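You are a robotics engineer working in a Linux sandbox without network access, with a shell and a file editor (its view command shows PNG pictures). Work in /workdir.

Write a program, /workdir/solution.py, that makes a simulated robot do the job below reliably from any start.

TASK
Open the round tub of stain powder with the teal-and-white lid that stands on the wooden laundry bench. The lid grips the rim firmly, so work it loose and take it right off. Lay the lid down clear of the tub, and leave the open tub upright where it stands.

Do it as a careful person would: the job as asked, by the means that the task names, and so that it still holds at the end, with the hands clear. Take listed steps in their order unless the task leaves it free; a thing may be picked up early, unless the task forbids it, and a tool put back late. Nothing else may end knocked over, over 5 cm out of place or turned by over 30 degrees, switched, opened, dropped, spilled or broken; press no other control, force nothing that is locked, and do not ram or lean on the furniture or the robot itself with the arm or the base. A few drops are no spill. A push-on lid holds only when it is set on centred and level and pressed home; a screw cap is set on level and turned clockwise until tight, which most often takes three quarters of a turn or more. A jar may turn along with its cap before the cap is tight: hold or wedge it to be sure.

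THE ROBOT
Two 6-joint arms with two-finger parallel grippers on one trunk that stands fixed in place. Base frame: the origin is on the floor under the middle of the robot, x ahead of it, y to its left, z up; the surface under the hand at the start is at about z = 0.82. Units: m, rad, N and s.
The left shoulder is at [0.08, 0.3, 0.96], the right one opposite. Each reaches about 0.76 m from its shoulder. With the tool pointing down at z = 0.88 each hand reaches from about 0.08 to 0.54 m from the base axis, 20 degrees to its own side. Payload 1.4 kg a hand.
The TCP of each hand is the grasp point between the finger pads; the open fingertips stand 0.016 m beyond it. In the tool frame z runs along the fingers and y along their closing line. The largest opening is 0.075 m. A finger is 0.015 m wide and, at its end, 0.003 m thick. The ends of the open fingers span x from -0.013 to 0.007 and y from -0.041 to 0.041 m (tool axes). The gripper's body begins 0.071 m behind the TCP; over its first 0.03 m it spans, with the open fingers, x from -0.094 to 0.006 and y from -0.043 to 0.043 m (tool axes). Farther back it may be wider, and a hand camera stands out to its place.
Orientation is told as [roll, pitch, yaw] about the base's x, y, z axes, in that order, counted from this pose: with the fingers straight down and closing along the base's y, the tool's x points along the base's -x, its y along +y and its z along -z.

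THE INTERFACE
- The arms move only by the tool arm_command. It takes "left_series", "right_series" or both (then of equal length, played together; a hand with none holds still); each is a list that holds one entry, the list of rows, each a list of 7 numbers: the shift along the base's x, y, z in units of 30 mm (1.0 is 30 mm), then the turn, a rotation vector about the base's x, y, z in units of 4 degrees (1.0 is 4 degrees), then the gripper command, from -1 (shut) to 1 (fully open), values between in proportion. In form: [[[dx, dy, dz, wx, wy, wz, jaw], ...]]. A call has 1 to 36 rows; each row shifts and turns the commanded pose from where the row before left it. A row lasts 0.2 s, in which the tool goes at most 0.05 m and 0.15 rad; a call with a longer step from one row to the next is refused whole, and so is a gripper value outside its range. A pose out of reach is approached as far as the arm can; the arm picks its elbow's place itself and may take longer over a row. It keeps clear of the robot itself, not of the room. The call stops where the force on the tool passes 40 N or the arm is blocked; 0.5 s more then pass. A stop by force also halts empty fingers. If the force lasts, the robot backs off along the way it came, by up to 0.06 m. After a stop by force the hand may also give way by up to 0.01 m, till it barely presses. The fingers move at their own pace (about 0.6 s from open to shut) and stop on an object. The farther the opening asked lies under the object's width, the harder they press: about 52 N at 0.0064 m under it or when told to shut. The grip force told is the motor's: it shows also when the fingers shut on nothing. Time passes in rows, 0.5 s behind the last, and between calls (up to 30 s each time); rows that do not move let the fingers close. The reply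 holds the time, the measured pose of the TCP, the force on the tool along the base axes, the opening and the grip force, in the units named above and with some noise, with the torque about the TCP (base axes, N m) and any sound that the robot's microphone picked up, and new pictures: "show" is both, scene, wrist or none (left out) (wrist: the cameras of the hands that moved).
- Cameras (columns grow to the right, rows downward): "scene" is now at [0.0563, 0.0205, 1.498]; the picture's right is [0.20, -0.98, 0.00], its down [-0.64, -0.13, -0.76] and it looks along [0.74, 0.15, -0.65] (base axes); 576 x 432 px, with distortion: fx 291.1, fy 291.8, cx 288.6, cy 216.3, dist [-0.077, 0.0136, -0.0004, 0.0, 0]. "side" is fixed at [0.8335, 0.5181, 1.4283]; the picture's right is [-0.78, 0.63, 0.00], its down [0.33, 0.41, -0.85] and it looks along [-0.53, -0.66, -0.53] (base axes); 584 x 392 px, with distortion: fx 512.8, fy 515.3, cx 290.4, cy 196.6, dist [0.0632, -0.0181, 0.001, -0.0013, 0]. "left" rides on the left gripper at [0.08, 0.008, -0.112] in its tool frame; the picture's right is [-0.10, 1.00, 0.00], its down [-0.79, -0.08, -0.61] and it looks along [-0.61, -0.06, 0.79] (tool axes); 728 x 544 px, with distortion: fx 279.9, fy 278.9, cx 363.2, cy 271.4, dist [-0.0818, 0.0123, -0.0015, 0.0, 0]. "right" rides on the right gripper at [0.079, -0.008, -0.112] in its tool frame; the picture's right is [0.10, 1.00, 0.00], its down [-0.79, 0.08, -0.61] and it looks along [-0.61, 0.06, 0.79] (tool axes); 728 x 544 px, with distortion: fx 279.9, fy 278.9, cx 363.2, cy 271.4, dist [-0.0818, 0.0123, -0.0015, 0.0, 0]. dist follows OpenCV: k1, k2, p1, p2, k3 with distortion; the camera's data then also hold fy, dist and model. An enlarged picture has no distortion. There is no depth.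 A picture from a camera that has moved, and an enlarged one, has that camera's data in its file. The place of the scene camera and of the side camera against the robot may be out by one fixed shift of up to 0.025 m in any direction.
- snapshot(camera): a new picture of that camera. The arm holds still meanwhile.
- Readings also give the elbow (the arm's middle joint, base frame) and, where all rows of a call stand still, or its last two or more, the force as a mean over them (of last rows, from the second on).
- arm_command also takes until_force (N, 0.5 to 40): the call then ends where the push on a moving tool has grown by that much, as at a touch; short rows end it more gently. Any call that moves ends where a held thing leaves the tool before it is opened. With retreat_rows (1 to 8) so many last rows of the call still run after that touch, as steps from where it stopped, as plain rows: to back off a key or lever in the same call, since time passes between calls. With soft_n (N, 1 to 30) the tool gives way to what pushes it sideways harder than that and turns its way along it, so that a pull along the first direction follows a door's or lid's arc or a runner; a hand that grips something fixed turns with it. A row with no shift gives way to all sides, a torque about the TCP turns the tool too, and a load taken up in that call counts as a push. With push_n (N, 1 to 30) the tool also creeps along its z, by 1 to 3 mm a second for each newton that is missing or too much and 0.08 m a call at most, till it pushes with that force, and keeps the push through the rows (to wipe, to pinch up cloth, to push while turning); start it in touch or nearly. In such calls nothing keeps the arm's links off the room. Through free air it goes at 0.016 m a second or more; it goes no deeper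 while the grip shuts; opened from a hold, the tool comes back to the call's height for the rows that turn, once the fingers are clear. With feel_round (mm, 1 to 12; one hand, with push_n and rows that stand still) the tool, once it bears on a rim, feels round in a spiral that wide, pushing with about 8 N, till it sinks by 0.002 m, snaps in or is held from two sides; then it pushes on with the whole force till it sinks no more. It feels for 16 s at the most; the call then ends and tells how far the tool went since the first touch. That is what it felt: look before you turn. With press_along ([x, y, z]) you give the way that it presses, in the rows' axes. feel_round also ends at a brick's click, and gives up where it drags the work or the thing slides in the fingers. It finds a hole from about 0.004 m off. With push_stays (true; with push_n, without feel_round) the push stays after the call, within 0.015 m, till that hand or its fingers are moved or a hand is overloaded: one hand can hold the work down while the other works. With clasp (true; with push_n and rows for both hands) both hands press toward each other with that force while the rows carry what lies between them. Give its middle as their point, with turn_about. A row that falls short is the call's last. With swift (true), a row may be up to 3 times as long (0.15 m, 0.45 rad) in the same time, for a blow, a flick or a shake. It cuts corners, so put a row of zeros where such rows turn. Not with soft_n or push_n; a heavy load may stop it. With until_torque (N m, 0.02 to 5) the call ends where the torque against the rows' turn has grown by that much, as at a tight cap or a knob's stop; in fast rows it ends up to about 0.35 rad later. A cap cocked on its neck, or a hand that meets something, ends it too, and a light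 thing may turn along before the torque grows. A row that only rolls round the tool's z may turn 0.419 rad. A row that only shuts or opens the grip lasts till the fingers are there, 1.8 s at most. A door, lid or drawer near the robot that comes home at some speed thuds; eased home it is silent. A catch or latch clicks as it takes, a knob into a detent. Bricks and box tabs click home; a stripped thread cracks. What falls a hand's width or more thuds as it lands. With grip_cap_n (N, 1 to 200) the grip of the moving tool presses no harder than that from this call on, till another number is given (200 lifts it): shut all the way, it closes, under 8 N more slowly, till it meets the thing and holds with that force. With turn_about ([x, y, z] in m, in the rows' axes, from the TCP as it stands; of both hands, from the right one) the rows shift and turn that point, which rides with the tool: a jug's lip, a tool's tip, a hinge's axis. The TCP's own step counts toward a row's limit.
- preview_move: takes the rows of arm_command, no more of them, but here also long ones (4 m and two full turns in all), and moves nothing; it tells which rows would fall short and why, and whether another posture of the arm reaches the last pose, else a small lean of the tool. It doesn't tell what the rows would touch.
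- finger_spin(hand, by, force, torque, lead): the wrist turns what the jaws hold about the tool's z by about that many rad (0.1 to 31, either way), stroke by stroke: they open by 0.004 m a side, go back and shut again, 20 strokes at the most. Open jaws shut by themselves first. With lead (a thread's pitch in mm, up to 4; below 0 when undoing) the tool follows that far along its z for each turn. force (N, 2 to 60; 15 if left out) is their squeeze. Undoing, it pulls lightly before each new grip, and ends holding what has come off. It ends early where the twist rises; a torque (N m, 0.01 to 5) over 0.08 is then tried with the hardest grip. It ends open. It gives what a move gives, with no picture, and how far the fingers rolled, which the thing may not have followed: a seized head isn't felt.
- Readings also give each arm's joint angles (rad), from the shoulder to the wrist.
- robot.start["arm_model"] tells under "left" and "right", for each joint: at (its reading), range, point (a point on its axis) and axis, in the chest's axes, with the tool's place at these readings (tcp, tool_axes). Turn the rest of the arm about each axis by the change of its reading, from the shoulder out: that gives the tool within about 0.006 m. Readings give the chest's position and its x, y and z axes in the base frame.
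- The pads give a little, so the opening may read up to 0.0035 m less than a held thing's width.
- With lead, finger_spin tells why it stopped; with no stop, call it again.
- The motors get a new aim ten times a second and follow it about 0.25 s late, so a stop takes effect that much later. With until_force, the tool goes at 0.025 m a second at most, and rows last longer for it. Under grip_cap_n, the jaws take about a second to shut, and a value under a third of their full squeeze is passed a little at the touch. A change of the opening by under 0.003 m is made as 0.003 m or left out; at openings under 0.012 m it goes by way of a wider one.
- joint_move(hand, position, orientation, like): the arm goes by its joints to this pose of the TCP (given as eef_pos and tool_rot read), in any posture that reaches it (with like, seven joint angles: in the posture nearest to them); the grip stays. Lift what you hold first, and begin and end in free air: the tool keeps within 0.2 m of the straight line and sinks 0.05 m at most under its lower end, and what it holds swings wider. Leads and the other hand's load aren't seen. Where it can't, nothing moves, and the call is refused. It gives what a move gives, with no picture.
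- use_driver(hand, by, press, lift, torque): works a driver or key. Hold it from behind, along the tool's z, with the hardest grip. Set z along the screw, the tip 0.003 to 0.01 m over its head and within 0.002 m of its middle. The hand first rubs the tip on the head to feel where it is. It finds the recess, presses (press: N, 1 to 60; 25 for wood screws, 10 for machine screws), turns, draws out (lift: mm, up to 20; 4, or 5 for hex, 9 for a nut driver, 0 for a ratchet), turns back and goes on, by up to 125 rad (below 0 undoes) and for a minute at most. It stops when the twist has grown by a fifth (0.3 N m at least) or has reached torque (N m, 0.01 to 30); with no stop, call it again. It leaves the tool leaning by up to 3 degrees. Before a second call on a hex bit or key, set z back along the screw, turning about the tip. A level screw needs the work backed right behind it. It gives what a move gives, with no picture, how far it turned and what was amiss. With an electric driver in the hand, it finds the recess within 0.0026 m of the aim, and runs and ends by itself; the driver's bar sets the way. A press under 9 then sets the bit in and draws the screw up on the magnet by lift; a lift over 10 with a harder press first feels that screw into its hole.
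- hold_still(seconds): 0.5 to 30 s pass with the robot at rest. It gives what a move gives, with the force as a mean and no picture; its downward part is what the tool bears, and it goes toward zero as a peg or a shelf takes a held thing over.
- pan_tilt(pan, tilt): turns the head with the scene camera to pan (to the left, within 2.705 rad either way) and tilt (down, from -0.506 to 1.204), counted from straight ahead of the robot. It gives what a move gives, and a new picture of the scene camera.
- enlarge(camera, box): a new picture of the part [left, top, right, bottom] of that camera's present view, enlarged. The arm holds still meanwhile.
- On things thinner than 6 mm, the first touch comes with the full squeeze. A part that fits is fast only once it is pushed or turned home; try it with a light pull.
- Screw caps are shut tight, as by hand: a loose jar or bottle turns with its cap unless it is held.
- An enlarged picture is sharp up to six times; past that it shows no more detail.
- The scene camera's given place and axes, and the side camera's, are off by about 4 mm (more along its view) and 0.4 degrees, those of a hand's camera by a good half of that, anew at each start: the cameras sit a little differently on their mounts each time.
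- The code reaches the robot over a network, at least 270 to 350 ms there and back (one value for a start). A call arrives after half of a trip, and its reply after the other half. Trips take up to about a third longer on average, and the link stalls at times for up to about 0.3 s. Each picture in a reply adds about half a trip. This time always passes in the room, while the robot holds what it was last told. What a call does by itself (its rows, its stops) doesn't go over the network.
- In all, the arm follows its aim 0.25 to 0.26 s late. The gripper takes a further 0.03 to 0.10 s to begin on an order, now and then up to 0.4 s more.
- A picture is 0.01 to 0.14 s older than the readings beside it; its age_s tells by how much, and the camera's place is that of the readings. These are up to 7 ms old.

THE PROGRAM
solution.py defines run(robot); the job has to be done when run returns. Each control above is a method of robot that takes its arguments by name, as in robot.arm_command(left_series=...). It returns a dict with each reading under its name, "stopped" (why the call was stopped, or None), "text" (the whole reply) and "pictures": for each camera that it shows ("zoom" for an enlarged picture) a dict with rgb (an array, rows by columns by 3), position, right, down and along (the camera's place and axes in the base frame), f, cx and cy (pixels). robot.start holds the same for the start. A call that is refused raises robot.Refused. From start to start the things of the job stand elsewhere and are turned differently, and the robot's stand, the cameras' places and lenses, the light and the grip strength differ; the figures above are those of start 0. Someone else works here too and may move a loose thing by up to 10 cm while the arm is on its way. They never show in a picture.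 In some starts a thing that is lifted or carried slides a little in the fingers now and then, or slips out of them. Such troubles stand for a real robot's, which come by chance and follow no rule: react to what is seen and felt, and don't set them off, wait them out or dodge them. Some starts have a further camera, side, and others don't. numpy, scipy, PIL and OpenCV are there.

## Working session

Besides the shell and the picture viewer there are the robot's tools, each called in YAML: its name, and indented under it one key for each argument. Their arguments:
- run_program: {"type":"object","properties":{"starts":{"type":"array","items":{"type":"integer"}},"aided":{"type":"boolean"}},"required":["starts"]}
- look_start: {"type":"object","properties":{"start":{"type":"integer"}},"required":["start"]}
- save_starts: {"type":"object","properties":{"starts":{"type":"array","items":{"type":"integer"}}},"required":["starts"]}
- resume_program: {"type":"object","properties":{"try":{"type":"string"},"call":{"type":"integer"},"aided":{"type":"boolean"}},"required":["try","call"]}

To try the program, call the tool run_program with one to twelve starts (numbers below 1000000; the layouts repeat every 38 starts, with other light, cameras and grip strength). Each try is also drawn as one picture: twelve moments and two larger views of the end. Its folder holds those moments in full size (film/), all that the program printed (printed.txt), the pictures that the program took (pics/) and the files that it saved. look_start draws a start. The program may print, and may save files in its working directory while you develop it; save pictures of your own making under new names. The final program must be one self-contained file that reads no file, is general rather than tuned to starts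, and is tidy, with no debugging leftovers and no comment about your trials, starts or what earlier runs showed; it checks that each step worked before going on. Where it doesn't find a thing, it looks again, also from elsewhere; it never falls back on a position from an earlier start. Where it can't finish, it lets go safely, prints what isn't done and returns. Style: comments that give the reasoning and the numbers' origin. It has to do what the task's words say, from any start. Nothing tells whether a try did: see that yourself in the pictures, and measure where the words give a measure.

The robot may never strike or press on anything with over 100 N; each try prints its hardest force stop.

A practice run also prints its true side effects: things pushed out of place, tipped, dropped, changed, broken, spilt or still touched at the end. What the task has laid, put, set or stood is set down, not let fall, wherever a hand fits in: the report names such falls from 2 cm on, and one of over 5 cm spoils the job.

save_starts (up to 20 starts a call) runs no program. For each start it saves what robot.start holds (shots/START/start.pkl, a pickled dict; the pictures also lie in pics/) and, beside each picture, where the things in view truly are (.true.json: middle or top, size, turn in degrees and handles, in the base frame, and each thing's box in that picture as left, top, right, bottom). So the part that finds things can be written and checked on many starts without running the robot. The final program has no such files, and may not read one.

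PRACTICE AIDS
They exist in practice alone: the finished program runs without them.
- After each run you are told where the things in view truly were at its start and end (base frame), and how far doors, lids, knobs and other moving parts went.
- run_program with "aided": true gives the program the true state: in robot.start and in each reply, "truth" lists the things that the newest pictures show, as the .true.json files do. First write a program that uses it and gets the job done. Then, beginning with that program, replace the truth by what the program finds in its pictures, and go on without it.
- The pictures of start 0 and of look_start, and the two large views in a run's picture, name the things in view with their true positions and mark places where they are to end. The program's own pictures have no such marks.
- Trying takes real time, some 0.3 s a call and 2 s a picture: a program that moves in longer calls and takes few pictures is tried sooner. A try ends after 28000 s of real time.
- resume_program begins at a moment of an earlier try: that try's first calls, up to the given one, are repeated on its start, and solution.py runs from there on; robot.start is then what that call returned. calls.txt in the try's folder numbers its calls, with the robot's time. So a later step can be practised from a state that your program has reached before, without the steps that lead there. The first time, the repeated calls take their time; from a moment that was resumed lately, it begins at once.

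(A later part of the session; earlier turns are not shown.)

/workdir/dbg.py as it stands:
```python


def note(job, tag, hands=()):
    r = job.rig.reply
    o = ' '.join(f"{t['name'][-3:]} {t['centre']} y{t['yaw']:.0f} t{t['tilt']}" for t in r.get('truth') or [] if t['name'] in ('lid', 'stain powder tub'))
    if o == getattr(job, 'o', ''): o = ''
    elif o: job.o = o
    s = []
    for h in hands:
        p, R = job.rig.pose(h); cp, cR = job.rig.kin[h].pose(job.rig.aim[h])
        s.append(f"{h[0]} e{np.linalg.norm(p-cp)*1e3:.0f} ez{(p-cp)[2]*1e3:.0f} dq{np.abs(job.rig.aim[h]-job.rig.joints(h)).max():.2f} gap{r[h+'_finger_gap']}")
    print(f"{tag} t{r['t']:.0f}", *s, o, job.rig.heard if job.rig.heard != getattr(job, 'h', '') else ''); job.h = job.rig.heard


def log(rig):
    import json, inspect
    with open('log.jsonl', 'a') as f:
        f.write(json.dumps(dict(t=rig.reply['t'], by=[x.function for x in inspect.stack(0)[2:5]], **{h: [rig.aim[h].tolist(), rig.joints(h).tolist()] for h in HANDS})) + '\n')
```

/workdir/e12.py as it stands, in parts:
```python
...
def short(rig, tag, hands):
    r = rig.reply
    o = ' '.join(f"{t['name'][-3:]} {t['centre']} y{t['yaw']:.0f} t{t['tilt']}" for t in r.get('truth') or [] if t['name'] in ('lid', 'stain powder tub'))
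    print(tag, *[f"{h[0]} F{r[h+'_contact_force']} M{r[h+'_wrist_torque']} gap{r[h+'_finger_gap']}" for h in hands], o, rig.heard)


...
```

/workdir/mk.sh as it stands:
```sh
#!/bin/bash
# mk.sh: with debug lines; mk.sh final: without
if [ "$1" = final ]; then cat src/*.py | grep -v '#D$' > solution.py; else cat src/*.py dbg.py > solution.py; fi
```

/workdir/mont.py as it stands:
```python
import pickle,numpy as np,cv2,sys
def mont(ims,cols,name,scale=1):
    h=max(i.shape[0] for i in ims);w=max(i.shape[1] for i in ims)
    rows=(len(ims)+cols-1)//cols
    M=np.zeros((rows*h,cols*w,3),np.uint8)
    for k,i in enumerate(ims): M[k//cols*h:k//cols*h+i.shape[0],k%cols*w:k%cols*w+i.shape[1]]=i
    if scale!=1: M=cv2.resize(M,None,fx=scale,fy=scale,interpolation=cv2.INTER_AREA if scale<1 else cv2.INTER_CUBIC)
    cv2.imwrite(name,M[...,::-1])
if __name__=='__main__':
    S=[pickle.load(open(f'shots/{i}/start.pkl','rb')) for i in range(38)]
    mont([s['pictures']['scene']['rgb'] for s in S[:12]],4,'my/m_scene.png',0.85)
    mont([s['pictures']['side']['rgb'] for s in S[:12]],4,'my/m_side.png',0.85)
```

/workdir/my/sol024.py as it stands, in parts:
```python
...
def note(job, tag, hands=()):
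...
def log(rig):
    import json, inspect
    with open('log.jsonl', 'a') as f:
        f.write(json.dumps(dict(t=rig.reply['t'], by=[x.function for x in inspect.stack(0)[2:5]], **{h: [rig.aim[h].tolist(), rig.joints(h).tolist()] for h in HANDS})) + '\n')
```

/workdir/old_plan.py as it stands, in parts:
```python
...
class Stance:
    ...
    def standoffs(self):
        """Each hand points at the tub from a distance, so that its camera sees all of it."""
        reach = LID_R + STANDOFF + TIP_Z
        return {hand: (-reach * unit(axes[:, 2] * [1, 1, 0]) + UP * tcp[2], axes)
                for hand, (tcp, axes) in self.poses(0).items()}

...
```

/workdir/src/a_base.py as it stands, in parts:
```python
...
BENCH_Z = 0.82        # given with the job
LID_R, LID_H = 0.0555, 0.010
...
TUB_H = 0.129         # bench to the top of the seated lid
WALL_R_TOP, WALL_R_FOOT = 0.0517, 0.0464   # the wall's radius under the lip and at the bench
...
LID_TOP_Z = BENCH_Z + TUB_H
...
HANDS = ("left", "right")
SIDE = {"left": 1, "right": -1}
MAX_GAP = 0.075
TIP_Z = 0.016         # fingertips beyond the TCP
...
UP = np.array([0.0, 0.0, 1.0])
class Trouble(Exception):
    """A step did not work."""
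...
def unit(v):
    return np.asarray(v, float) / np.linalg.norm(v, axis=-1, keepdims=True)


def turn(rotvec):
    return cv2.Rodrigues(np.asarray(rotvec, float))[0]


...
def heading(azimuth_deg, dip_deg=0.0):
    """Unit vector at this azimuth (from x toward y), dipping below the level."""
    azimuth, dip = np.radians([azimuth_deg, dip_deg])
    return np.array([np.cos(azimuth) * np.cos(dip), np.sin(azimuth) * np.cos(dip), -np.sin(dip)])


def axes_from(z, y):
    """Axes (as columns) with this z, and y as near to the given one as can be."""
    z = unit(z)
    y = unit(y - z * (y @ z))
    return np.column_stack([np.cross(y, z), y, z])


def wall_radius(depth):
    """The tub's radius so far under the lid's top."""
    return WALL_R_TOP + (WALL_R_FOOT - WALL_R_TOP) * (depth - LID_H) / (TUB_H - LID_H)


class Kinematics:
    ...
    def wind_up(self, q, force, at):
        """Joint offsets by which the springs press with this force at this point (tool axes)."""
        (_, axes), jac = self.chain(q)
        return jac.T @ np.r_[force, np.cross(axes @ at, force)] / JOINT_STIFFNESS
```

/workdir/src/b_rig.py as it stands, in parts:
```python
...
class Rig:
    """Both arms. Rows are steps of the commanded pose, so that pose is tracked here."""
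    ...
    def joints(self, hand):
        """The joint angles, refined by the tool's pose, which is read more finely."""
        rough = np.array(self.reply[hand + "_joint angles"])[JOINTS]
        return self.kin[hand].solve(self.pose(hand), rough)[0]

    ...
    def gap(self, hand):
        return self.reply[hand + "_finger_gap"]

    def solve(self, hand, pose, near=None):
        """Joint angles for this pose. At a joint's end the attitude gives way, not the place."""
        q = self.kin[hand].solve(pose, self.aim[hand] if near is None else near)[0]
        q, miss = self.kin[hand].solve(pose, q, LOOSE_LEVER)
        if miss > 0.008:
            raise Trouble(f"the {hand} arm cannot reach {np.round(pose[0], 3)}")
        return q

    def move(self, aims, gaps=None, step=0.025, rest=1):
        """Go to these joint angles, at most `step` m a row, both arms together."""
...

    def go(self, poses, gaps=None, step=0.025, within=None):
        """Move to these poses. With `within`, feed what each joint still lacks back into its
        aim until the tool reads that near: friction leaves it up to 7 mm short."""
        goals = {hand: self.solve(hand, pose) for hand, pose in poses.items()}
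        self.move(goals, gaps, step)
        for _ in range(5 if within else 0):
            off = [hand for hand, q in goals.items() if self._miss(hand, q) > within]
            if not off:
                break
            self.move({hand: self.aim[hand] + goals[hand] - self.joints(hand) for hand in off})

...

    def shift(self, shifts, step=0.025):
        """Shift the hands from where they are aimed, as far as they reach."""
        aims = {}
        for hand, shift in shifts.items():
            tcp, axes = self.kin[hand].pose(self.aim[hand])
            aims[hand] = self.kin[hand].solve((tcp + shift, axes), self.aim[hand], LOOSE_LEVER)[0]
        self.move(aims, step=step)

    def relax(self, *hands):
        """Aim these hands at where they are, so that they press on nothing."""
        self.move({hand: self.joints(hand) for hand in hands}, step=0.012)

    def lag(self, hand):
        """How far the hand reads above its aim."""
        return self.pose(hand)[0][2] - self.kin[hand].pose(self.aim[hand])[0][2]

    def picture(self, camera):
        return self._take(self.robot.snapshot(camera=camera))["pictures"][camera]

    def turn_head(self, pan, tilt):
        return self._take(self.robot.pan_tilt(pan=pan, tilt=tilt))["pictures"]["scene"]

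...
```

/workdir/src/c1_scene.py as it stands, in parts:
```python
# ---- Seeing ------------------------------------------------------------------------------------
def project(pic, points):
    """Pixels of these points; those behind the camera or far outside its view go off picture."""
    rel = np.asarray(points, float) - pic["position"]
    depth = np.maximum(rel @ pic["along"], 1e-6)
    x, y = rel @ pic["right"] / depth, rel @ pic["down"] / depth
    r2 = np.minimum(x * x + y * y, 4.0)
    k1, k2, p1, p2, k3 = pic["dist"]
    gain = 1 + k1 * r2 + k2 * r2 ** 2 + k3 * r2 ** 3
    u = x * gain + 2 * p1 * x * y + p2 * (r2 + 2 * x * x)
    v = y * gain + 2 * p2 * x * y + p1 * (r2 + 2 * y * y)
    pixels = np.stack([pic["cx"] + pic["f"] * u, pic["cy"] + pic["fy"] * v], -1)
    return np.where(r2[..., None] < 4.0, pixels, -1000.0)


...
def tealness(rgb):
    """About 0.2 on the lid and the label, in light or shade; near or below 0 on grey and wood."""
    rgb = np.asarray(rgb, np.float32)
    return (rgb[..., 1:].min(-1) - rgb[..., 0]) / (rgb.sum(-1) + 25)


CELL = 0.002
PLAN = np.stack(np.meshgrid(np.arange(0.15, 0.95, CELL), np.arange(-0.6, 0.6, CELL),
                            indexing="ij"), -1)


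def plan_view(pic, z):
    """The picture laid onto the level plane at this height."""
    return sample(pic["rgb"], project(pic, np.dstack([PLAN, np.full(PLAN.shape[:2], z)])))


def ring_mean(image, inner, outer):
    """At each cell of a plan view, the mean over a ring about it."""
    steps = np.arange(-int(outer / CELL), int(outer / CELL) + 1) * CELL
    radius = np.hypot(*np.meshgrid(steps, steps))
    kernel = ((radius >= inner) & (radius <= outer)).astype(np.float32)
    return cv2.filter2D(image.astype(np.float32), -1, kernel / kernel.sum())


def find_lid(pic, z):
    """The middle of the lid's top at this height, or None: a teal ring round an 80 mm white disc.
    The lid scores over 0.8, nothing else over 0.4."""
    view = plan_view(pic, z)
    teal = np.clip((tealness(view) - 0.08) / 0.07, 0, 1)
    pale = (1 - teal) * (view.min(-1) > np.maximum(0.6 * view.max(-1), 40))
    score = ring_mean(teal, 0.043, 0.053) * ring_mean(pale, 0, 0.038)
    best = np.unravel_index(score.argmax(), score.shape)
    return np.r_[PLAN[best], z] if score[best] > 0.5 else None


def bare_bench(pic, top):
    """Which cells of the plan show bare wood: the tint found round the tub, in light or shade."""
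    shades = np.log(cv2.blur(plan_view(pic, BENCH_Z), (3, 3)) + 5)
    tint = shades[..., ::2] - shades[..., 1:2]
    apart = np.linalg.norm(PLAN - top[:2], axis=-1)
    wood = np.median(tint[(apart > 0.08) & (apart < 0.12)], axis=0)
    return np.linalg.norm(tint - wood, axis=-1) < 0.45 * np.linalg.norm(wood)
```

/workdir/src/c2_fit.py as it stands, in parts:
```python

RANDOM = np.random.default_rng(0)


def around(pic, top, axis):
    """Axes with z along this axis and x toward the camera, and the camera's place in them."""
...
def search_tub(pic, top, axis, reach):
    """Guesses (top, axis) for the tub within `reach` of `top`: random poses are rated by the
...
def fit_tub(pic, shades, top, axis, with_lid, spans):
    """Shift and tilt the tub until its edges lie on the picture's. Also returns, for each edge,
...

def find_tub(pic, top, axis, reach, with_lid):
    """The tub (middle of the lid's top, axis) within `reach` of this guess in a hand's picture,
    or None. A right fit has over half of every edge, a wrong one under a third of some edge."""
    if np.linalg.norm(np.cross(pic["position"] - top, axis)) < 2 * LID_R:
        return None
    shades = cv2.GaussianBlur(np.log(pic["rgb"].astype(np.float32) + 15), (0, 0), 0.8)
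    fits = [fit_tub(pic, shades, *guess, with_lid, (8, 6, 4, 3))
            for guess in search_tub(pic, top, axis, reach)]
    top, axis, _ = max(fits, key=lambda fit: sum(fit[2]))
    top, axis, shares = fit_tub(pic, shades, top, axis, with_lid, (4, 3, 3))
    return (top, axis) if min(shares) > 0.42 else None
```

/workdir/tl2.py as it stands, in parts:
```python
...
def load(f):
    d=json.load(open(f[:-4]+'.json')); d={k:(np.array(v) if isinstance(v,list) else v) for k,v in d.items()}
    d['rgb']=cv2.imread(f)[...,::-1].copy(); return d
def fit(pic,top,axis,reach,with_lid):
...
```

```bash
cd /workdir && python3 - <<'E'
s=open('src/c2_fit.py').read()
a=s.index('def find_tub')
s=s[:a]+'''def find_tub(pic, top, axis, reach, with_lid=True):
    """The tub (middle of the lid's top, axis) within `reach` of this guess in a hand's picture,
    or None. The lid's edge helps to tell fits apart but is not demanded: it may sit askew."""
    def sound(fit):
        # Fingers hide a third of the label's top; a white outline may vanish on a pale wall.
        return bool(np.all(np.greater(fit[2][:3], (0.5, 0.7, 0.25))))

    if np.linalg.norm(np.cross(pic["position"] - top, axis)) < 2 * LID_R:
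        return None
    shades = cv2.GaussianBlur(np.log(pic["rgb"].astype(np.float32) + 15), (0, 0), 0.8)
    fits = [fit_tub(pic, shades, *guess, with_lid, (8, 6, 4, 3))
            for guess in search_tub(pic, top, axis, reach)]
    best = max(fits, key=lambda fit: (sound(fit), sum(fit[2])))
    best = fit_tub(pic, shades, *best[:2], with_lid, (4, 3, 3))
    return best[:2] if sound(best) else None
'''
s=s.replace('''RANDOM = np.random.default_rng(0)


''','')
open('src/c2_fit.py','w').write(s)

s=open('src/c1_scene.py').read()
s=s.replace('''CELL = 0.002
PLAN = np.stack(np.meshgrid(np.arange(0.15, 0.95, CELL), np.arange(-0.6, 0.6, CELL),
                            indexing="ij"), -1)


''','')
s=s.replace('''def project(pic''','''CELL = 0.002          # the grid of the plan, which covers all that the arms reach
PLAN = np.stack(np.meshgrid(np.arange(0.15, 0.95, CELL), np.arange(-0.6, 0.6, CELL),
                            indexing="ij"), -1)
RANDOM = np.random.default_rng(0)


def project(pic''',1)
a=s.index('def find_lid'); b=s.index('def bare_bench')
s=s[:a]+'''def find_lid(pic):
    """The middle of the lid's top, or None: a teal ring round an 80 mm white disc. Its size
    tells whether it is on the tub or on the bench. It scores over 0.8, all else under 0.4."""
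    finds = []
    for z in (LID_TOP_Z, BENCH_Z + LID_H):
        view = plan_view(pic, z)
        teal = np.clip((tealness(view) - 0.08) / 0.07, 0, 1)
        pale = (1 - teal) * (view.min(-1) > np.maximum(0.6 * view.max(-1), 40))
        score = ring_mean(teal, 0.043, 0.053) * ring_mean(pale, 0, 0.038)
        finds.append((score.max(), *PLAN.reshape(-1, 2)[score.argmax()], z))
    score, *middle = max(finds)
    return np.array(middle) if score > 0.5 else None


'''+s[b:]
open('src/c1_scene.py','w').write(s)
E
cat > src/d_plan.py <<'E'


# ---- Where the hands go ------------------------------------------------------------------------
# Poses are relative to the middle of the lid's top until placed() puts them on the tub as seen.
# Depths are counted down from there.
PRY_DEPTH = 0.024     # of the lower tip: the shut jaws clear the lip by 8 mm
PRY_GAP = 0.001
LEAN_DEG = 6          # nose-up against the tub: the wall's 2.6 degrees of taper and a margin
SQUEEZES = (16, 23, 29)                    # a lid takes 5 to 25 N by the job's text, half at one side
PINCH_DEPTH = 0.021   # of the open lower tip: 9 mm under the lip
PINCH_DIP_DEG = 8     # about the slant of a lid whose near edge is over the rim
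PROP_DEPTH = 0.028    # about opposite the prier's tip, and clear of the lid
PROP_DIP_DEG = 15     # keeps the camera, which hangs under this hand, 5 cm over the bench
PROP_POINT = np.array([-0.004, 0.0, TIP_Z])      # between the fingertips' upper corners
CARRY_HEIGHT = TUB_H + 0.07                # the slanting lid's far edge hangs 55 mm lower
VEE_POSTURE = np.array([0.1, 0.5, 1.9, -0.5, 0.7, -0.3])     # seeds for the joint angles
PRY_POSTURE = np.array([0.3, 0.9, 1.7, -1.2, 0.5, 1.6])
JOINT_ROOM = np.array([0.2, 0.2, 0.3, 0.15, 0.3, 0.15])      # wanted from each joint's end


def inward(hand, azimuth_deg, dip_deg=0.0):
    """A heading counted from straight ahead toward this hand's other side."""
    return heading(-SIDE[hand] * azimuth_deg, dip_deg)


def placed(pose, tub):
    top, axis = tub
    tilt = turn(np.cross(UP, axis))
    return top + tilt @ pose[0], tilt @ pose[1]


def vee_pose(hand, azimuth_deg, back, dip_deg=PROP_DIP_DEG, on_lid=False):
    """The open fingers side by side, their tips `back` short of the wall or the lid's edge."""
    depth, radius = (0.001, LID_R) if on_lid else (PROP_DEPTH, wall_radius(PROP_DEPTH))
    level = inward(hand, azimuth_deg)
    axes = axes_from(inward(hand, azimuth_deg, dip_deg), np.cross(UP, level))
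    chord = np.sqrt(radius ** 2 - (MAX_GAP / 2) ** 2)
    return -level * (chord + back) - UP * depth - axes @ PROP_POINT, axes


def lower_tip(hand, gap):
    """In tool axes, the end of the finger that is below in the prying attitude."""
    return np.array([0.0, SIDE[hand] * (gap / 2 + 0.0015), TIP_Z])


def pry_pose(hand, azimuth_deg, dip_deg, back, depth=PRY_DEPTH, gap=PRY_GAP):
    """One finger above the other, pointing at the tub's axis, the lower `back` from the wall."""
    axes = axes_from(inward(hand, azimuth_deg, dip_deg), -SIDE[hand] * UP)
    tip = -inward(hand, azimuth_deg) * (wall_radius(depth) + back) - UP * depth
    return tip - axes @ lower_tip(hand, gap), axes


def strain(kin, pose, seed, force=np.zeros(3), at=np.zeros(3)):
    """A cost for holding this pose and pressing from it: 0 in comfort, 10 and more at a joint's
    end. A stretched elbow counts too, as its friction then moves the hand by a centimetre."""
    q, miss = kin.solve(pose, seed)
    cost = 4000 * miss + 8 * max(0.0, 1.1 - q[2])
    for angles in (q, q + kin.wind_up(q, force, at)):
        room = np.minimum(angles - kin.low, kin.high - angles)
        cost += 10 * (np.maximum(0.0, 1 - room / JOINT_ROOM) ** 2).sum()
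    return cost


class Stance:
    """Which hand pries, and the headings of both, chosen by what the arms can reach.

    The prying finger holds only end-on: set askew, it slides off. The wrist's limits allow the
    nose-up attitude only at some headings; what it lacks is made up by tilting the tub. The
    prop's V takes a push from up to 47 degrees aside, but the straighter the better."""

    def __init__(self, kin, tubs):
        options = []
        for prier, prop in (HANDS, HANDS[::-1]):
            for push in range(55, 111, 5):
                force = SQUEEZES[-1] * inward(prier, push)
                pry_cost, dip = min(
                    (dip + LEAN_DEG + strain(
                        kin[prier], placed(pry_pose(prier, push, dip, 0.008), tubs[prier]),
                        PRY_POSTURE, force, lower_tip(prier, PRY_GAP)), dip)
                    for dip in range(-LEAN_DEG, 5, 2))
                prop_cost, azimuth = min(
                    ((skew / 15) ** 2 + strain(
                        kin[prop], placed(vee_pose(prop, 180 - push - skew, 0.008), tubs[prop]),
                        VEE_POSTURE, -force, PROP_POINT), 180 - push - skew)
                    for skew in range(0, 50, 8))
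                options.append((pry_cost + prop_cost, prier, prop, push, dip, azimuth))
        _, self.prier, self.prop, self.push_deg, self.dip_deg, self.prop_deg = min(options)
        self.push = inward(self.prier, self.push_deg)
        self.postures = {self.prier: PRY_POSTURE, self.prop: VEE_POSTURE}

    def pry_poses(self, back, depth=PRY_DEPTH):
        return {self.prier: pry_pose(self.prier, self.push_deg, self.dip_deg, back, depth),
                self.prop: vee_pose(self.prop, self.prop_deg, back)}

    def pinch_poses(self, back):
        """The prier's open jaws astride the lid's edge, and the prop's V behind the lid."""
        pinch = pry_pose(self.prier, self.push_deg, PINCH_DIP_DEG, back, PINCH_DEPTH, MAX_GAP)
        return {self.prier: pinch, self.prop: vee_pose(self.prop, self.prop_deg, back, on_lid=True)}


def standoff_pose(kin, hand, top):
    """Pointing at the tub from 9 cm, where the hand's camera sees all of it; as level as is easy."""
    poses = [vee_pose(hand, azimuth, 0.09, dip) for azimuth in (45, 55, 65) for dip in (15, 22, 29)]
    return min(poses, key=lambda pose: strain(kin, placed(pose, (top, UP)), VEE_POSTURE)
               - 8 * pose[1][2, 2])


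def lay_pose(hand, tub, place, height):
    """The jaws on the near edge of a lid that lies at `place`, raised by `height`."""
    offset, azimuth_deg, dip_deg = place
    axes = axes_from(inward(hand, azimuth_deg, dip_deg), -SIDE[hand] * UP)
    edge = -inward(hand, azimuth_deg) * LID_R + UP * (height - TUB_H + LID_H / 2)
    return placed((edge, axes), (tub[0] + offset, tub[1]))


def choose_place(kin, hand, tub, true_top, bare):
    """Where to lay the lid, as (offset from the tub, azimuth, dip), or None: on bare bench on
    this hand's side, some 7 cm clear of the tub. At a dip of 30 degrees or more, the fingertip
    reaches the bench before the hand's body."""
    room = cv2.distanceTransform(bare.astype(np.uint8), cv2.DIST_L2, 5) * CELL
    offsets = PLAN - true_top[:2]
    score = (np.minimum(room, LID_R + 0.04)
             - 0.2 * np.linalg.norm(offsets - [0, SIDE[hand] * 0.18], axis=-1))
    score[(offsets[..., 1] * SIDE[hand] < 0.16) | (room < LID_R + 0.01)] = -1
    best = np.unravel_index(score.argmax(), score.shape)
    if score[best] < 0:
        return None
    places = [(np.r_[offsets[best], 0], azimuth, dip)
              for azimuth in range(10, 71, 15) for dip in (30, 40)]
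    return min(places, key=lambda place: abs(place[1] - 40) / 15 + place[2] / 3 + sum(
        strain(kin, lay_pose(hand, tub, place, height), PRY_POSTURE)
        for height in (0, CARRY_HEIGHT)))
E
cat > src/e_job.py <<'E'


# ---- The job -----------------------------------------------------------------------------------
TRIES = 7
HIGH = 0.12           # over the standoff, a hand and its camera pass above the tub
HEAD_VIEWS = ((0.0, 0.95), (0.5, 0.9), (-0.5, 0.9), (0.0, 1.2), (0.0, 0.6))    # pan, tilt


class Job:
    def __init__(self, robot):
        self.rig = Rig(robot)
        self.bare = np.zeros(PLAN.shape[:2], bool)      # bench seen bare in any picture
        self.top = None       # the seated lid's top by the head camera
        self.tubs = {}        # the tub by each hand's camera, so in that arm's own readings
        self.standoffs, self.stance, self.place, self.touch = {}, None, None, {}
        self.loose, self.failed_pries = False, 0

    # -- Looking
    def head_pictures(self):
        """The head's present view, then as many others as are asked for."""
        yield self.rig.picture("scene")
        for view in HEAD_VIEWS:
            yield self.rig.turn_head(*view)

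    def locate(self):
        """Where the lid's top is, be it on the tub or on the bench."""
        for pic in self.head_pictures():
            lid = find_lid(pic)
            if lid is not None:
                self.bare |= bare_bench(pic, lid)
                return lid
        raise Trouble("the lid is not in sight")

    def measure(self, hand, reach=0.02, with_lid=True):
        """The tub by this hand's camera, or None."""
        for wider in (0, 0.01, 0.02):
            tub = find_tub(self.rig.picture(hand), *self.tubs[hand], reach + wider, with_lid)
            if tub is not None:
                return tub
        return None

    def sight(self, hands=HANDS, reach=0.02):
        for hand in hands:
            tub = self.measure(hand, reach)
            if tub is None:
                raise Trouble(f"the {hand} camera does not see the tub where it was")
            self.tubs[hand] = tub

    def gauge(self):
        """By the prier's camera: its lower tip's depth, and how far it leans nose-up."""
        hand = self.stance.prier
        self.sight([hand])
        (top, axis), (tcp, axes) = self.tubs[hand], self.rig.pose(hand)
        depth = (top - tcp - axes @ lower_tip(hand, self.rig.gap(hand))) @ axis
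        print(f"   depth {depth*1e3:.1f} lean {np.degrees(np.arcsin(axes[:, 2] @ axis)):.1f}")  #D
        return depth, np.arcsin(axes[:, 2] @ axis)

    def holds_lid(self):
        """The lid's 10 mm edge reads up to 3.5 mm less between the pads."""
        return (self.stance is not None and self.rig.opening[self.stance.prier] == 0
                and self.rig.gap(self.stance.prier) > 0.004)

    # -- Closing in
    def go(self, poses, gaps=None, **options):
        self.rig.go({hand: placed(pose, self.tubs[hand]) for hand, pose in poses.items()},
                    gaps, **options)

    def withdraw(self):
        """Ease off, back away on the level, and rise until the tips are 5 cm above the tub."""
        rig = self.rig
        if self.tubs:
            rig.relax(*HANDS)
            rig.shift({hand: 0.04 * unit((rig.pose(hand)[0] - self.tubs[hand][0]) * [1, 1, 0])
                       for hand in HANDS}, step=0.008)
        rig.shift({hand: max(0.0, LID_TOP_Z + 0.05 - rig.pose(hand)[0][2]) * UP for hand in HANDS})

    def approach(self, top):
        """From above to 35 mm beside the tub, looking on the way, as it may have been moved."""
        rig = self.rig
        for _ in range(4):
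            self.standoffs = {hand: standoff_pose(rig.kin[hand], hand, top) for hand in HANDS}
            rig.go({hand: placed(pose, (top + HIGH * UP, UP))
                    for hand, pose in self.standoffs.items()},
                   dict.fromkeys(HANDS, MAX_GAP), postures=dict.fromkeys(HANDS, VEE_POSTURE))
            aimed_at, top = top, self.locate()
            if np.linalg.norm(top - aimed_at) < 0.015:
                break
        self.top, self.tubs = top, dict.fromkeys(HANDS, (top, UP))
        note(self, 'high')  #D
        self.go(self.standoffs)
        self.sight(reach=0.045)
        note(self, 'standoff')  #D
        stance = self.stance = Stance(rig.kin, self.tubs)
        hand = stance.prier
        self.place = choose_place(rig.kin[hand], hand, self.tubs[hand], top, self.bare)
        print(np.round(top, 3), stance.prier, 'push', stance.push_deg, 'dip', stance.dip_deg, 'skew', 180 - stance.push_deg - stance.prop_deg, self.place)  #D
        if self.place is None:
            raise Trouble("there is no bare place for the lid")
        self.go(stance.pry_poses(0.035), {hand: PRY_GAP}, postures=stance.postures)
        self.sight(reach=0.025)
        note(self, '35mm')  #D

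    def seat(self, poses):
        """Bring both hands into touch with the tub; `poses` gives their poses so far short."""
        rig = self.rig
        self.go(poses(0.008), step=0.008, within=0.002)
        self.sight()
        self.touch = {hand: rig.solve(hand, placed(pose, self.tubs[hand]))
                      for hand, pose in poses(0).items()}
        rig.move({hand: rig.aim[hand] + q - rig.joints(hand) for hand, q in self.touch.items()},
                 step=0.004)
        note(self, 'touch')  #D

    def press(self, squeeze, gap=PRY_GAP, opened=0.0, tilt=0.0, rest=1):
        """Squeeze the tub between the hands by winding up the joints' springs. The prier's jaws
        are `opened` from `gap` about their lower tip; `tilt` leans the tub toward the prop."""
        rig, stance, aims = self.rig, self.stance, {}
        for hand, q in self.touch.items():
            tcp, axes = rig.kin[hand].pose(q)
            shift = tilt * (TUB_H - PRY_DEPTH) * stance.push
            if hand == stance.prier:
                # A tilted tub hangs on this finger with about half of its 5 N.
                at = lower_tip(hand, gap + opened)
                force = squeeze * stance.push + min(2.3, 60 * tilt) * UP
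                shift += tilt * (WALL_R_TOP + WALL_R_FOOT) * UP + axes @ (lower_tip(hand, gap) - at)
            else:
                # Bearing down a little keeps the tub's foot from sliding.
                at, force = PROP_POINT, -squeeze * (stance.push + 0.15 * UP)
            q = rig.solve(hand, (tcp + shift, axes), q)
            aims[hand] = q + rig.kin[hand].wind_up(q, force, at)
        rig.move(aims, {stance.prier: gap + opened}, 0.012, rest)

    # -- The lid
    def pry(self):
        """Work the lid loose. Friction at the lower tip bears half of the squeeze; where that
        is too little the tip slides down the wall, and the next try squeezes harder."""
        rig, stance = self.rig, self.stance
        squeeze = SQUEEZES[min(self.failed_pries, len(SQUEEZES) - 1)]
        self.seat(stance.pry_poses)
        self.press(squeeze / 3)
        self.press(squeeze)
        note(self, f'N{squeeze}')  #D
        tilt = 0.0
        for _ in range(4):
            depth, lean = self.gauge()
            lack = np.radians(LEAN_DEG) - lean
            if lack < 0.025:
                break
            tilt = min(tilt + lack, 0.22)
            self.press(squeeze, tilt=tilt, rest=2)
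        # The upper finger meets the lip at an opening of about depth - 15 mm. Small steps lift
        # the popped lid too little to unseat its skirt; the jaws may skip steps under 3 mm.
        rig.heard = ""
        for opened in np.arange(0.004, np.clip(depth, 0.02, 0.035), 0.004):
            self.press(squeeze, opened=opened, tilt=tilt, rest=3)
            if "pop" in rig.heard:
                break
        # Without a pop, a lower tip that kept its place shows that the lid was loose already.
        self.loose = "pop" in rig.heard or self.gauge()[0] < depth + 0.003
        note(self, f'opened{opened:.3f} tilt{np.degrees(tilt):.0f} loose {self.loose}')  #D
        self.failed_pries += not self.loose
        # The jaws shut before the hand moves, or the upper finger would drag the lid askew.
        self.press(squeeze, tilt=tilt, rest=3)
        for share in (1, 1 / 3, 0):
            self.press(share * squeeze)
        self.go(stance.pry_poses(0.03, PRY_DEPTH + 0.008), step=0.008)
        self.sight(reach=0.025)
        note(self, 'back')  #D

    def lift(self):
        """Take the lid by its edge, lift it, and see that the tub stays behind.

        The lip overhangs by under 4 mm, too little for a safe grip. So the lower finger raises
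        the edge over the rim and slides in under it, while the prop keeps the lid from giving
        way. The prop also centres a lid that sits askew."""
        rig, stance, hand = self.rig, self.stance, self.stance.prier
        self.go(stance.pinch_poses(0.03), {hand: MAX_GAP}, step=0.008)
        self.seat(stance.pinch_poses)
        self.press(7, MAX_GAP)        # the joints' friction keeps the touch when this is eased
        self.press(3, MAX_GAP)
        note(self, 'in')  #D
        if self.gauge()[0] < LID_H + 0.001:
            raise Trouble("the finger is not under the lid's lip")
        rig.picture(stance.prop)  #D
        rig.shift({hand: 0.006 * UP}, {hand: 0.018}, step=0.002)
        rig.picture(hand); note(self, 'raised', (hand,))  #D
        rig.shift({hand: 0.012 * stance.push}, step=0.004)
        rig.picture(hand); note(self, 'slid', (hand,))  #D
        rig.relax(*HANDS)
        self.go({stance.prop: stance.pinch_poses(0.03)[stance.prop]}, step=0.008)
        rig.move({}, {hand: 0.0}, rest=4)
        rig.picture(hand); note(self, 'pinch', (hand,))  #D
        self.loose = False            # unless it comes up, it is pried again
        if self.holds_lid():
            pinched = rig.aim[hand]
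            rig.shift({hand: 0.035 * UP}, step=0.008)
            note(self, 'lift', (hand,))  #D
            tub = self.measure(hand, with_lid=False)
            # A lid that is still on the tub has its edge level with the tub's top.
            self.loose = tub is not None and (rig.pose(hand)[0] - tub[0]) @ tub[1] > 0.02
            print('   apart', tub and (rig.pose(hand)[0] - tub[0]) @ tub[1])  #D
            if self.loose:
                return
            rig.move({hand: pinched}, step=0.008)
            rig.relax(hand)
        rig.move({}, {hand: 0.03}, rest=3)
        raise Trouble("the lid did not come up with the hand")

    def sink(self, hand, free):
        """Lower the hand until it trails by 6 mm more than in `free` air: a touch of 1 to 2 N."""
        for _ in range(20):
            self.rig.shift({hand: -0.008 * UP}, step=0.004)
            print(f'{(self.rig.lag(hand)-free)*1e3:.0f}', end=' ')  #D
            if self.rig.lag(hand) - free > 0.006:
                return
        raise Trouble("the hand does not feel the bench")

    def lay(self):
        """Set the lid's far edge on the bench, let the near one down on the open lower finger
        and draw that out from under it."""
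        rig, hand, prop = self.rig, self.stance.prier, self.stance.prop
        tub, (_, azimuth, dip) = self.tubs[hand], self.place
        rig.shift({hand: 0.015 * UP})
        rig.go({hand: lay_pose(hand, tub, self.place, CARRY_HEIGHT),
                prop: placed(self.standoffs[prop], self.tubs[prop])},
               step=0.02, postures=self.stance.postures)
        rig.picture(hand); note(self, 'over', (hand,))  #D
        slant = 2 * LID_R * np.sin(np.radians(dip))
        rig.go({hand: lay_pose(hand, tub, self.place, slant + 0.05)}, step=0.02)
        rig.shift({hand: -0.02 * UP}, step=0.004)       # friction settles to a steady lag
        free = rig.lag(hand)
        self.sink(hand, free)
        rig.picture(hand); note(self, 'edge', (hand,))  #D
        rig.relax(hand)
        rig.move({}, {hand: 0.034}, rest=3)             # room for the lid to swing level
        rig.picture(hand); note(self, 'open', (hand,))  #D
        self.sink(hand, free)
        rig.picture(hand); note(self, 'down', (hand,))  #D
        rig.shift({hand: -0.055 * inward(hand, azimuth) + 0.015 * UP}, step=0.006)
        rig.picture(hand); note(self, 'out', (hand,))  #D

    def check(self, lid):
        """The lid lies on the bench: see that it is clear of the tub, and the tub upright."""
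        if np.linalg.norm((lid - self.top)[:2]) < 2 * LID_R + 0.01:
            raise Trouble("the lid lies too near the tub")

    def work(self):
        """Go on from whatever state the things are in."""
        if not self.holds_lid():
            self.withdraw()
            lid = self.locate()
            if lid[2] < LID_TOP_Z:
                return self.check(lid)
            self.approach(lid)
            for _ in SQUEEZES:
                if not self.loose:
                    self.pry()
            self.lift()
        self.lay()
        self.withdraw()
        lid = self.locate()
        note(self, 'end'); print(lid)  #D
        if lid[2] == LID_TOP_Z:
            raise Trouble("the lid is still on the tub")
        return self.check(lid)


def run(robot):
    job = Job(robot)
    job.locate()
    note(job, 'start')  #D
    for _ in range(3):
        try:
            job.work()
            print("Done: the tub is open and its lid lies on the bench.")
            return
        except (Trouble, robot.Refused) as trouble:
            print(f"Hitch: {trouble}")
E
python3 - <<'E'
s=open('/workdir/src/b_rig.py').read()
s=s.replace('''    def go(self, poses, gaps=None, step=0.025, within=None):
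        """Move to these poses. With `within`, feed what each joint still lacks back into its
        aim until the tool reads that near: friction leaves it up to 7 mm short."""
        goals = {hand: self.solve(hand, pose) for hand, pose in poses.items()}
''','''    def go(self, poses, gaps=None, step=0.025, within=None, postures=None):
        """Move to these poses, in the `postures` if given. With `within`, feed what each joint
        lacks back into its aim until the tool reads that near: friction leaves it 7 mm short."""
        near = postures or self.aim
        goals = {hand: self.solve(hand, pose, near[hand]) for hand, pose in poses.items()}
''')
s=s.replace("def shift(self, shifts, step=0.025):","def shift(self, shifts, gaps=None, step=0.025):").replace("        self.move(aims, step=step)\n","        self.move(aims, gaps, step)\n")
open('/workdir/src/b_rig.py','w').write(s)
E
./mk.sh && python3 -c "import solution"
```

```text
(no output)
```

run_program:
  starts: [0,28,3]
  aided: true

```text
start 0: the program ran to its end; ended at 133 s after 76 calls; force stops 0; side effects: none; picture: runs/026_start0/film.png
truly, at the start (base frame, m): stain powder tub middle [0.527, 0.076, 0.883], turned -170.0 degrees; lid middle [0.527, 0.076, 0.944], turned -170.0 degrees; rack light button middle [0.691, -0.372, 0.836], slid to -0.0 (shut 0.0, open 0.002); rack down button middle [0.716, -0.37, 0.836], slid to -0.0 (shut 0.0, open 0.002); drying rack remote middle [0.732, -0.377, 0.827], turned -85.0 degrees; plastic hanger middle [0.762, 0.438, 0.823], turned -89.0 degrees; rack stop button middle [0.741, -0.368, 0.836], slid to -0.0 (shut 0.0, open 0.002); fan swing button middle [0.718, -0.453, 0.836], slid to -0.0 (shut 0.0, open 0.002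); fan remote middle [0.733, -0.462, 0.827], turned -94.0 degrees; rack up button middle [0.766, -0.366, 0.836], slid to -0.0 (shut 0.0, open 0.002); fan speed button middle [0.743, -0.455, 0.836], slid to -0.0 (shut 0.0, open 0.002); sponge middle [0.674, -0.562, 0.836]
truly, at the end (base frame, m): stain powder tub middle [0.526, 0.075, 0.883], turned -170.0 degrees; lid middle [0.526, 0.075, 0.945], turned -170.0 degrees; hand towel middle [0.859, 0.062, 0.823], its own corners [[0.648, 0.211, 0.824], [0.658, -0.09, 0.823], [1.061, -0.08, 0.824], [1.05, 0.221, 0.824]], 100% lying open; plastic hanger middle [0.762, 0.438, 0.823], turned -89.0 degrees; rack light button middle [0.691, -0.372, 0.836], slid to -0.0 (shut 0.0, open 0.002); rack down button middle [0.716, -0.37, 0.836], slid to -0.0 (shut 0.0, open 0.002)
truly, parts that move: rack light button slides from 0 (shut) to 2 (open) mm: -0 at the start, -0 to -0 on the way, -0 at the end; rack down button slides from 0 (shut) to 2 (open) mm: -0 at the start, -0 to -0 on the way, -0 at the end; rack stop button slides from 0 (shut) to 2 (open) mm: -0 at the start, -0 to -0 on the way, -0 at the end; fan swing button slides from 0 (shut) to 2 (open) mm: -0 at the start, -0 to -0 on the way, -0 at the end; rack up button slides from 0 (shut) to 2 (open) mm: -0 at the start, -0 to -0 on the way, -0 at the end; fan speed button slides from 0 (shut) to 2 (open) mm: -0 at the start, -0 to -0 on the way, -0 at the end
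start t0 tub [0.527, 0.076, 0.883] y-170 t0 lid [0.527, 0.076, 0.944] y-170 t0 
high t8  
standoff t11  
[0.546 0.07  0.949] right push 90 dip -6 skew 24 (array([ 0.  , -0.18,  0.  ]), 40, 30)
35mm t20  
touch t29 tub [0.527, 0.076, 0.883] y-169 t0 lid [0.527, 0.076, 0.944] y-169 t0 
N16 t33  
   depth 29.7 lean 5.7
opened0.020 tilt0 loose True t42 tub [0.527, 0.076, 0.883] y-170 t0 lid [0.528, 0.076, 0.946] y-170 t1 heard: pop
back t50 tub [0.526, 0.075, 0.883] y-170 t0 lid [0.526, 0.075, 0.945] y-170 t0 
Hitch: the left camera does not see the tub where it was
high t75  
standoff t78  
[0.546 0.07  0.949] right push 90 dip -6 skew 24 (array([ 0.  , -0.18,  0.  ]), 40, 30)
35mm t88  
Hitch: the left camera does not see the tub where it was
high t109  
standoff t112  
[0.546 0.07  0.949] right push 90 dip -6 skew 24 (array([ 0.  , -0.18,  0.  ]), 40, 30)
35mm t122  
Hitch: the left camera does not see the tub where it was

start 28: the program ran to its end; ended at 126 s after 75 calls; force stops 0; side effects: none; picture: runs/026_start28/film.png
truly, at the start (base frame, m): stain powder tub middle [0.456, -0.005, 0.883], turned 105.0 degrees; lid middle [0.456, -0.005, 0.944], turned 105.0 degrees; plastic hanger middle [0.799, 0.392, 0.823], turned -91.0 degrees; drying rack remote middle [0.755, -0.423, 0.827], turned -87.0 degrees; rack up button middle [0.788, -0.413, 0.836], slid to -0.0 (shut 0.0, open 0.002); fan remote middle [0.754, -0.508, 0.827], turned -96.0 degrees; sponge middle [0.693, -0.608, 0.836]; fan remote power button middle [0.788, -0.503, 0.836], slid to -0.0 (shut 0.0, open 0.002)
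truly, at the end (base frame, m): stain powder tub middle [0.456, -0.01, 0.883], turned 106.0 degrees; lid middle [0.456, -0.01, 0.945], turned 106.0 degrees
truly, parts that move: rack up button slides from 0 (shut) to 2 (open) mm: -0 at the start, -0 to -0 on the way, -0 at the end; fan remote power button slides from 0 (shut) to 2 (open) mm: -0 at the start, -0 to -0 on the way, -0 at the end
start t0 tub [0.456, -0.005, 0.883] y105 t0 lid [0.456, -0.005, 0.944] y105 t0 
high t8  
standoff t11  
[0.464 0.002 0.949] left push 85 dip 0 skew 16 (array([0.012, 0.18 , 0.   ]), 40, 30)
35mm t20  
touch t29 tub [0.456, -0.005, 0.883] y106 t0 lid [0.456, -0.005, 0.944] y106 t0 
N16 t32 tub [0.456, -0.006, 0.883] y106 t0 lid [0.456, -0.006, 0.944] y106 t0 
   depth 23.9 lean -0.3
   depth 23.7 lean 6.7
opened0.004 tilt6 loose True t38 tub [0.455, -0.015, 0.887] y106 t6 lid [0.454, -0.022, 0.949] y106 t6 heard: pop
back t46 tub [0.456, -0.01, 0.883] y106 t0 lid [0.456, -0.01, 0.945] y106 t0 
Hitch: the left camera does not see the tub where it was
high t67  
standoff t70  
[ 0.464 -0.002  0.949] left push 85 dip 0 skew 16 (array([0.012, 0.18 , 0.   ]), 40, 30)
35mm t77  
Hitch: the left camera does not see the tub where it was
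high t100  
standoff t102  
[ 0.464 -0.002  0.949] left push 85 dip 0 skew 16 (array([0.012, 0.18 , 0.   ]), 40, 30)
35mm t112  
Hitch: the right camera does not see the tub where it was

start 3: the program ran to its end; ended at 136 s after 78 calls; force stops 0; side effects: none; picture: runs/026_start3/film.png
truly, at the start (base frame, m): stain powder tub middle [0.556, -0.006, 0.883], turned -131.0 degrees; lid middle [0.556, -0.006, 0.944], turned -131.0 degrees; rack light button middle [0.756, -0.352, 0.836], slid to -0.0 (shut 0.0, open 0.002); rack down button middle [0.781, -0.349, 0.836], slid to -0.0 (shut 0.0, open 0.002); plastic hanger middle [0.793, 0.461, 0.823], turned -87.0 degrees; drying rack remote middle [0.797, -0.355, 0.827], turned -83.0 degrees; rack stop button middle [0.805, -0.346, 0.836], slid to -0.0 (shut 0.0, open 0.002); sponge middle [0.747, -0.542, 0.836]; fan remote middle [0.802, -0.439, 0.827], turned -92.0 degrees
truly, at the end (base frame, m): stain powder tub middle [0.555, -0.006, 0.883], turned -132.0 degrees; lid middle [0.555, -0.006, 0.945], turned -132.0 degrees; rack light button middle [0.756, -0.352, 0.836], slid to -0.0 (shut 0.0, open 0.002); hand towel middle [0.906, 0.089, 0.823], its own corners [[0.688, 0.229, 0.824], [0.711, -0.071, 0.823], [1.113, -0.045, 0.824], [1.09, 0.256, 0.824]], 100% lying open; rack down button middle [0.781, -0.349, 0.836], slid to -0.0 (shut 0.0, open 0.002); rack stop button middle [0.805, -0.346, 0.836], slid to -0.0 (shut 0.0, open 0.002); drying rack remote middle [0.797, -0.355, 0.827], turned -83.0 degrees; sock middle [0.92, -0.231, 0.825], its own corners (two of the hem, then the upper outer ends) [[0.771, -0.108, 0.829], [0.858, -0.296, 0.822], [1.105, -0.306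, 0.823], [1.101, -0.226, 0.825]], the middle of its top edge [0.871, -0.212, 0.822], 100% lying open
truly, parts that move: rack light button slides from 0 (shut) to 2 (open) mm: -0 at the start, -0 to -0 on the way, -0 at the end; rack down button slides from 0 (shut) to 2 (open) mm: -0 at the start, -0 to -0 on the way, -0 at the end; rack stop button slides from 0 (shut) to 2 (open) mm: -0 at the start, -0 to -0 on the way, -0 at the end
start t0 tub [0.556, -0.006, 0.883] y-131 t0 lid [0.556, -0.006, 0.944] y-131 t0 
high t8  
standoff t11  
[ 0.572 -0.01   0.949] right push 80 dip -6 skew 24 (array([ 0.  , -0.18,  0.  ]), 40, 30)
35mm t20  
touch t29  
N16 t33  
   depth 24.9 lean 6.0
opened0.012 tilt0 loose True t39 tub [0.556, -0.006, 0.883] y-131 t0 lid [0.556, -0.006, 0.946] y-131 t1 heard: pop
back t48 tub [0.555, -0.006, 0.883] y-132 t0 lid [0.555, -0.006, 0.945] y-132 t0 
Hitch: the left camera does not see the tub where it was
high t70  
standoff t73  
[ 0.574 -0.01   0.949] left push 80 dip -6 skew 24 (array([0.  , 0.18, 0.  ]), 40, 30)
35mm t82  
Hitch: the left camera does not see the tub where it was
high t109  
standoff t112  
[ 0.572 -0.01   0.949] left push 80 dip -6 skew 24 (array([0.  , 0.18, 0.  ]), 40, 30)
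35mm t122  
Hitch: the left camera does not see the tub where it was
```

```bash
cd /workdir && ls runs/026_start0/pics runs/026_start28/pics | grep png | tr '\n' ' '; cat > t10.py <<'E'
from tl2 import *
ims=[]
for run,c in(('026_start0',(.527,.076)),('026_start28',(.456,-.01)),('026_start3',(.555,-.006))):
    fs=sorted(glob.glob(f'runs/{run}/pics/*_left.png')+glob.glob(f'runs/{run}/pics/*_right.png'))
    for f in (fs[-1],fs[-4]):
        r=fit(load(f),np.array([*c,.952]),UP,0.035,True); print(f,np.round(r[2],2)); ims.append(cv2.resize(r[3],(600,600)))
mont(ims,3,'my/v.png',1)
E
python3 t10.py
```

```text
000_left.png 000_right.png 000_scene.png 000_side.png 001_scene.png 003_scene.png 005_scene.png 007_left.png 008_right.png 011_left.png 012_right.png 016_left.png 017_right.png 022_right.png 036_left.png 037_right.png 046_left.png 047_left.png 048_left.png 053_scene.png 055_scene.png 057_left.png 058_right.png 061_left.png 062_right.png 067_left.png 068_left.png 069_left.png 074_scene.png 076_scene.png 078_left.png 079_right.png 082_left.png 083_right.png 088_left.png 089_left.png 090_left.png 000_left.png 000_right.png 000_scene.png 000_side.png 001_scene.png 003_scene.png 006_scene.png 008_left.png 009_right.png 012_left.png 013_right.png 017_left.png 018_right.png 023_left.png 025_left.png 034_left.png 035_right.png 041_left.png 042_left.png 044_left.png 049_scene.png 051_scene.png 053_left.png 054_right.png 057_left.png 058_right.png 064_left.png 065_left.png 066_left.png 072_scene.png 074_scene.png 076_left.png 077_right.png 080_left.png 081_right.png 087_left.png 088_right.png 089_right.png 090_right.png runs/026_start0/pics/090_left.png [0.2  0.08 0.89 0.64]
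runs/026_start0/pics/083_right.png [0.64 1.   0.86 0.72]
runs/026_start28/pics/090_right.png [1.   0.08 0.92 0.28]
runs/026_start28/pics/087_left.png [0.52 0.96 0.89 0.36]
runs/026_start3/pics/093_left.png [0.32 0.92 0.89 0.76]
runs/026_start3/pics/084_right.png [1.   1.   0.89 0.88]
```

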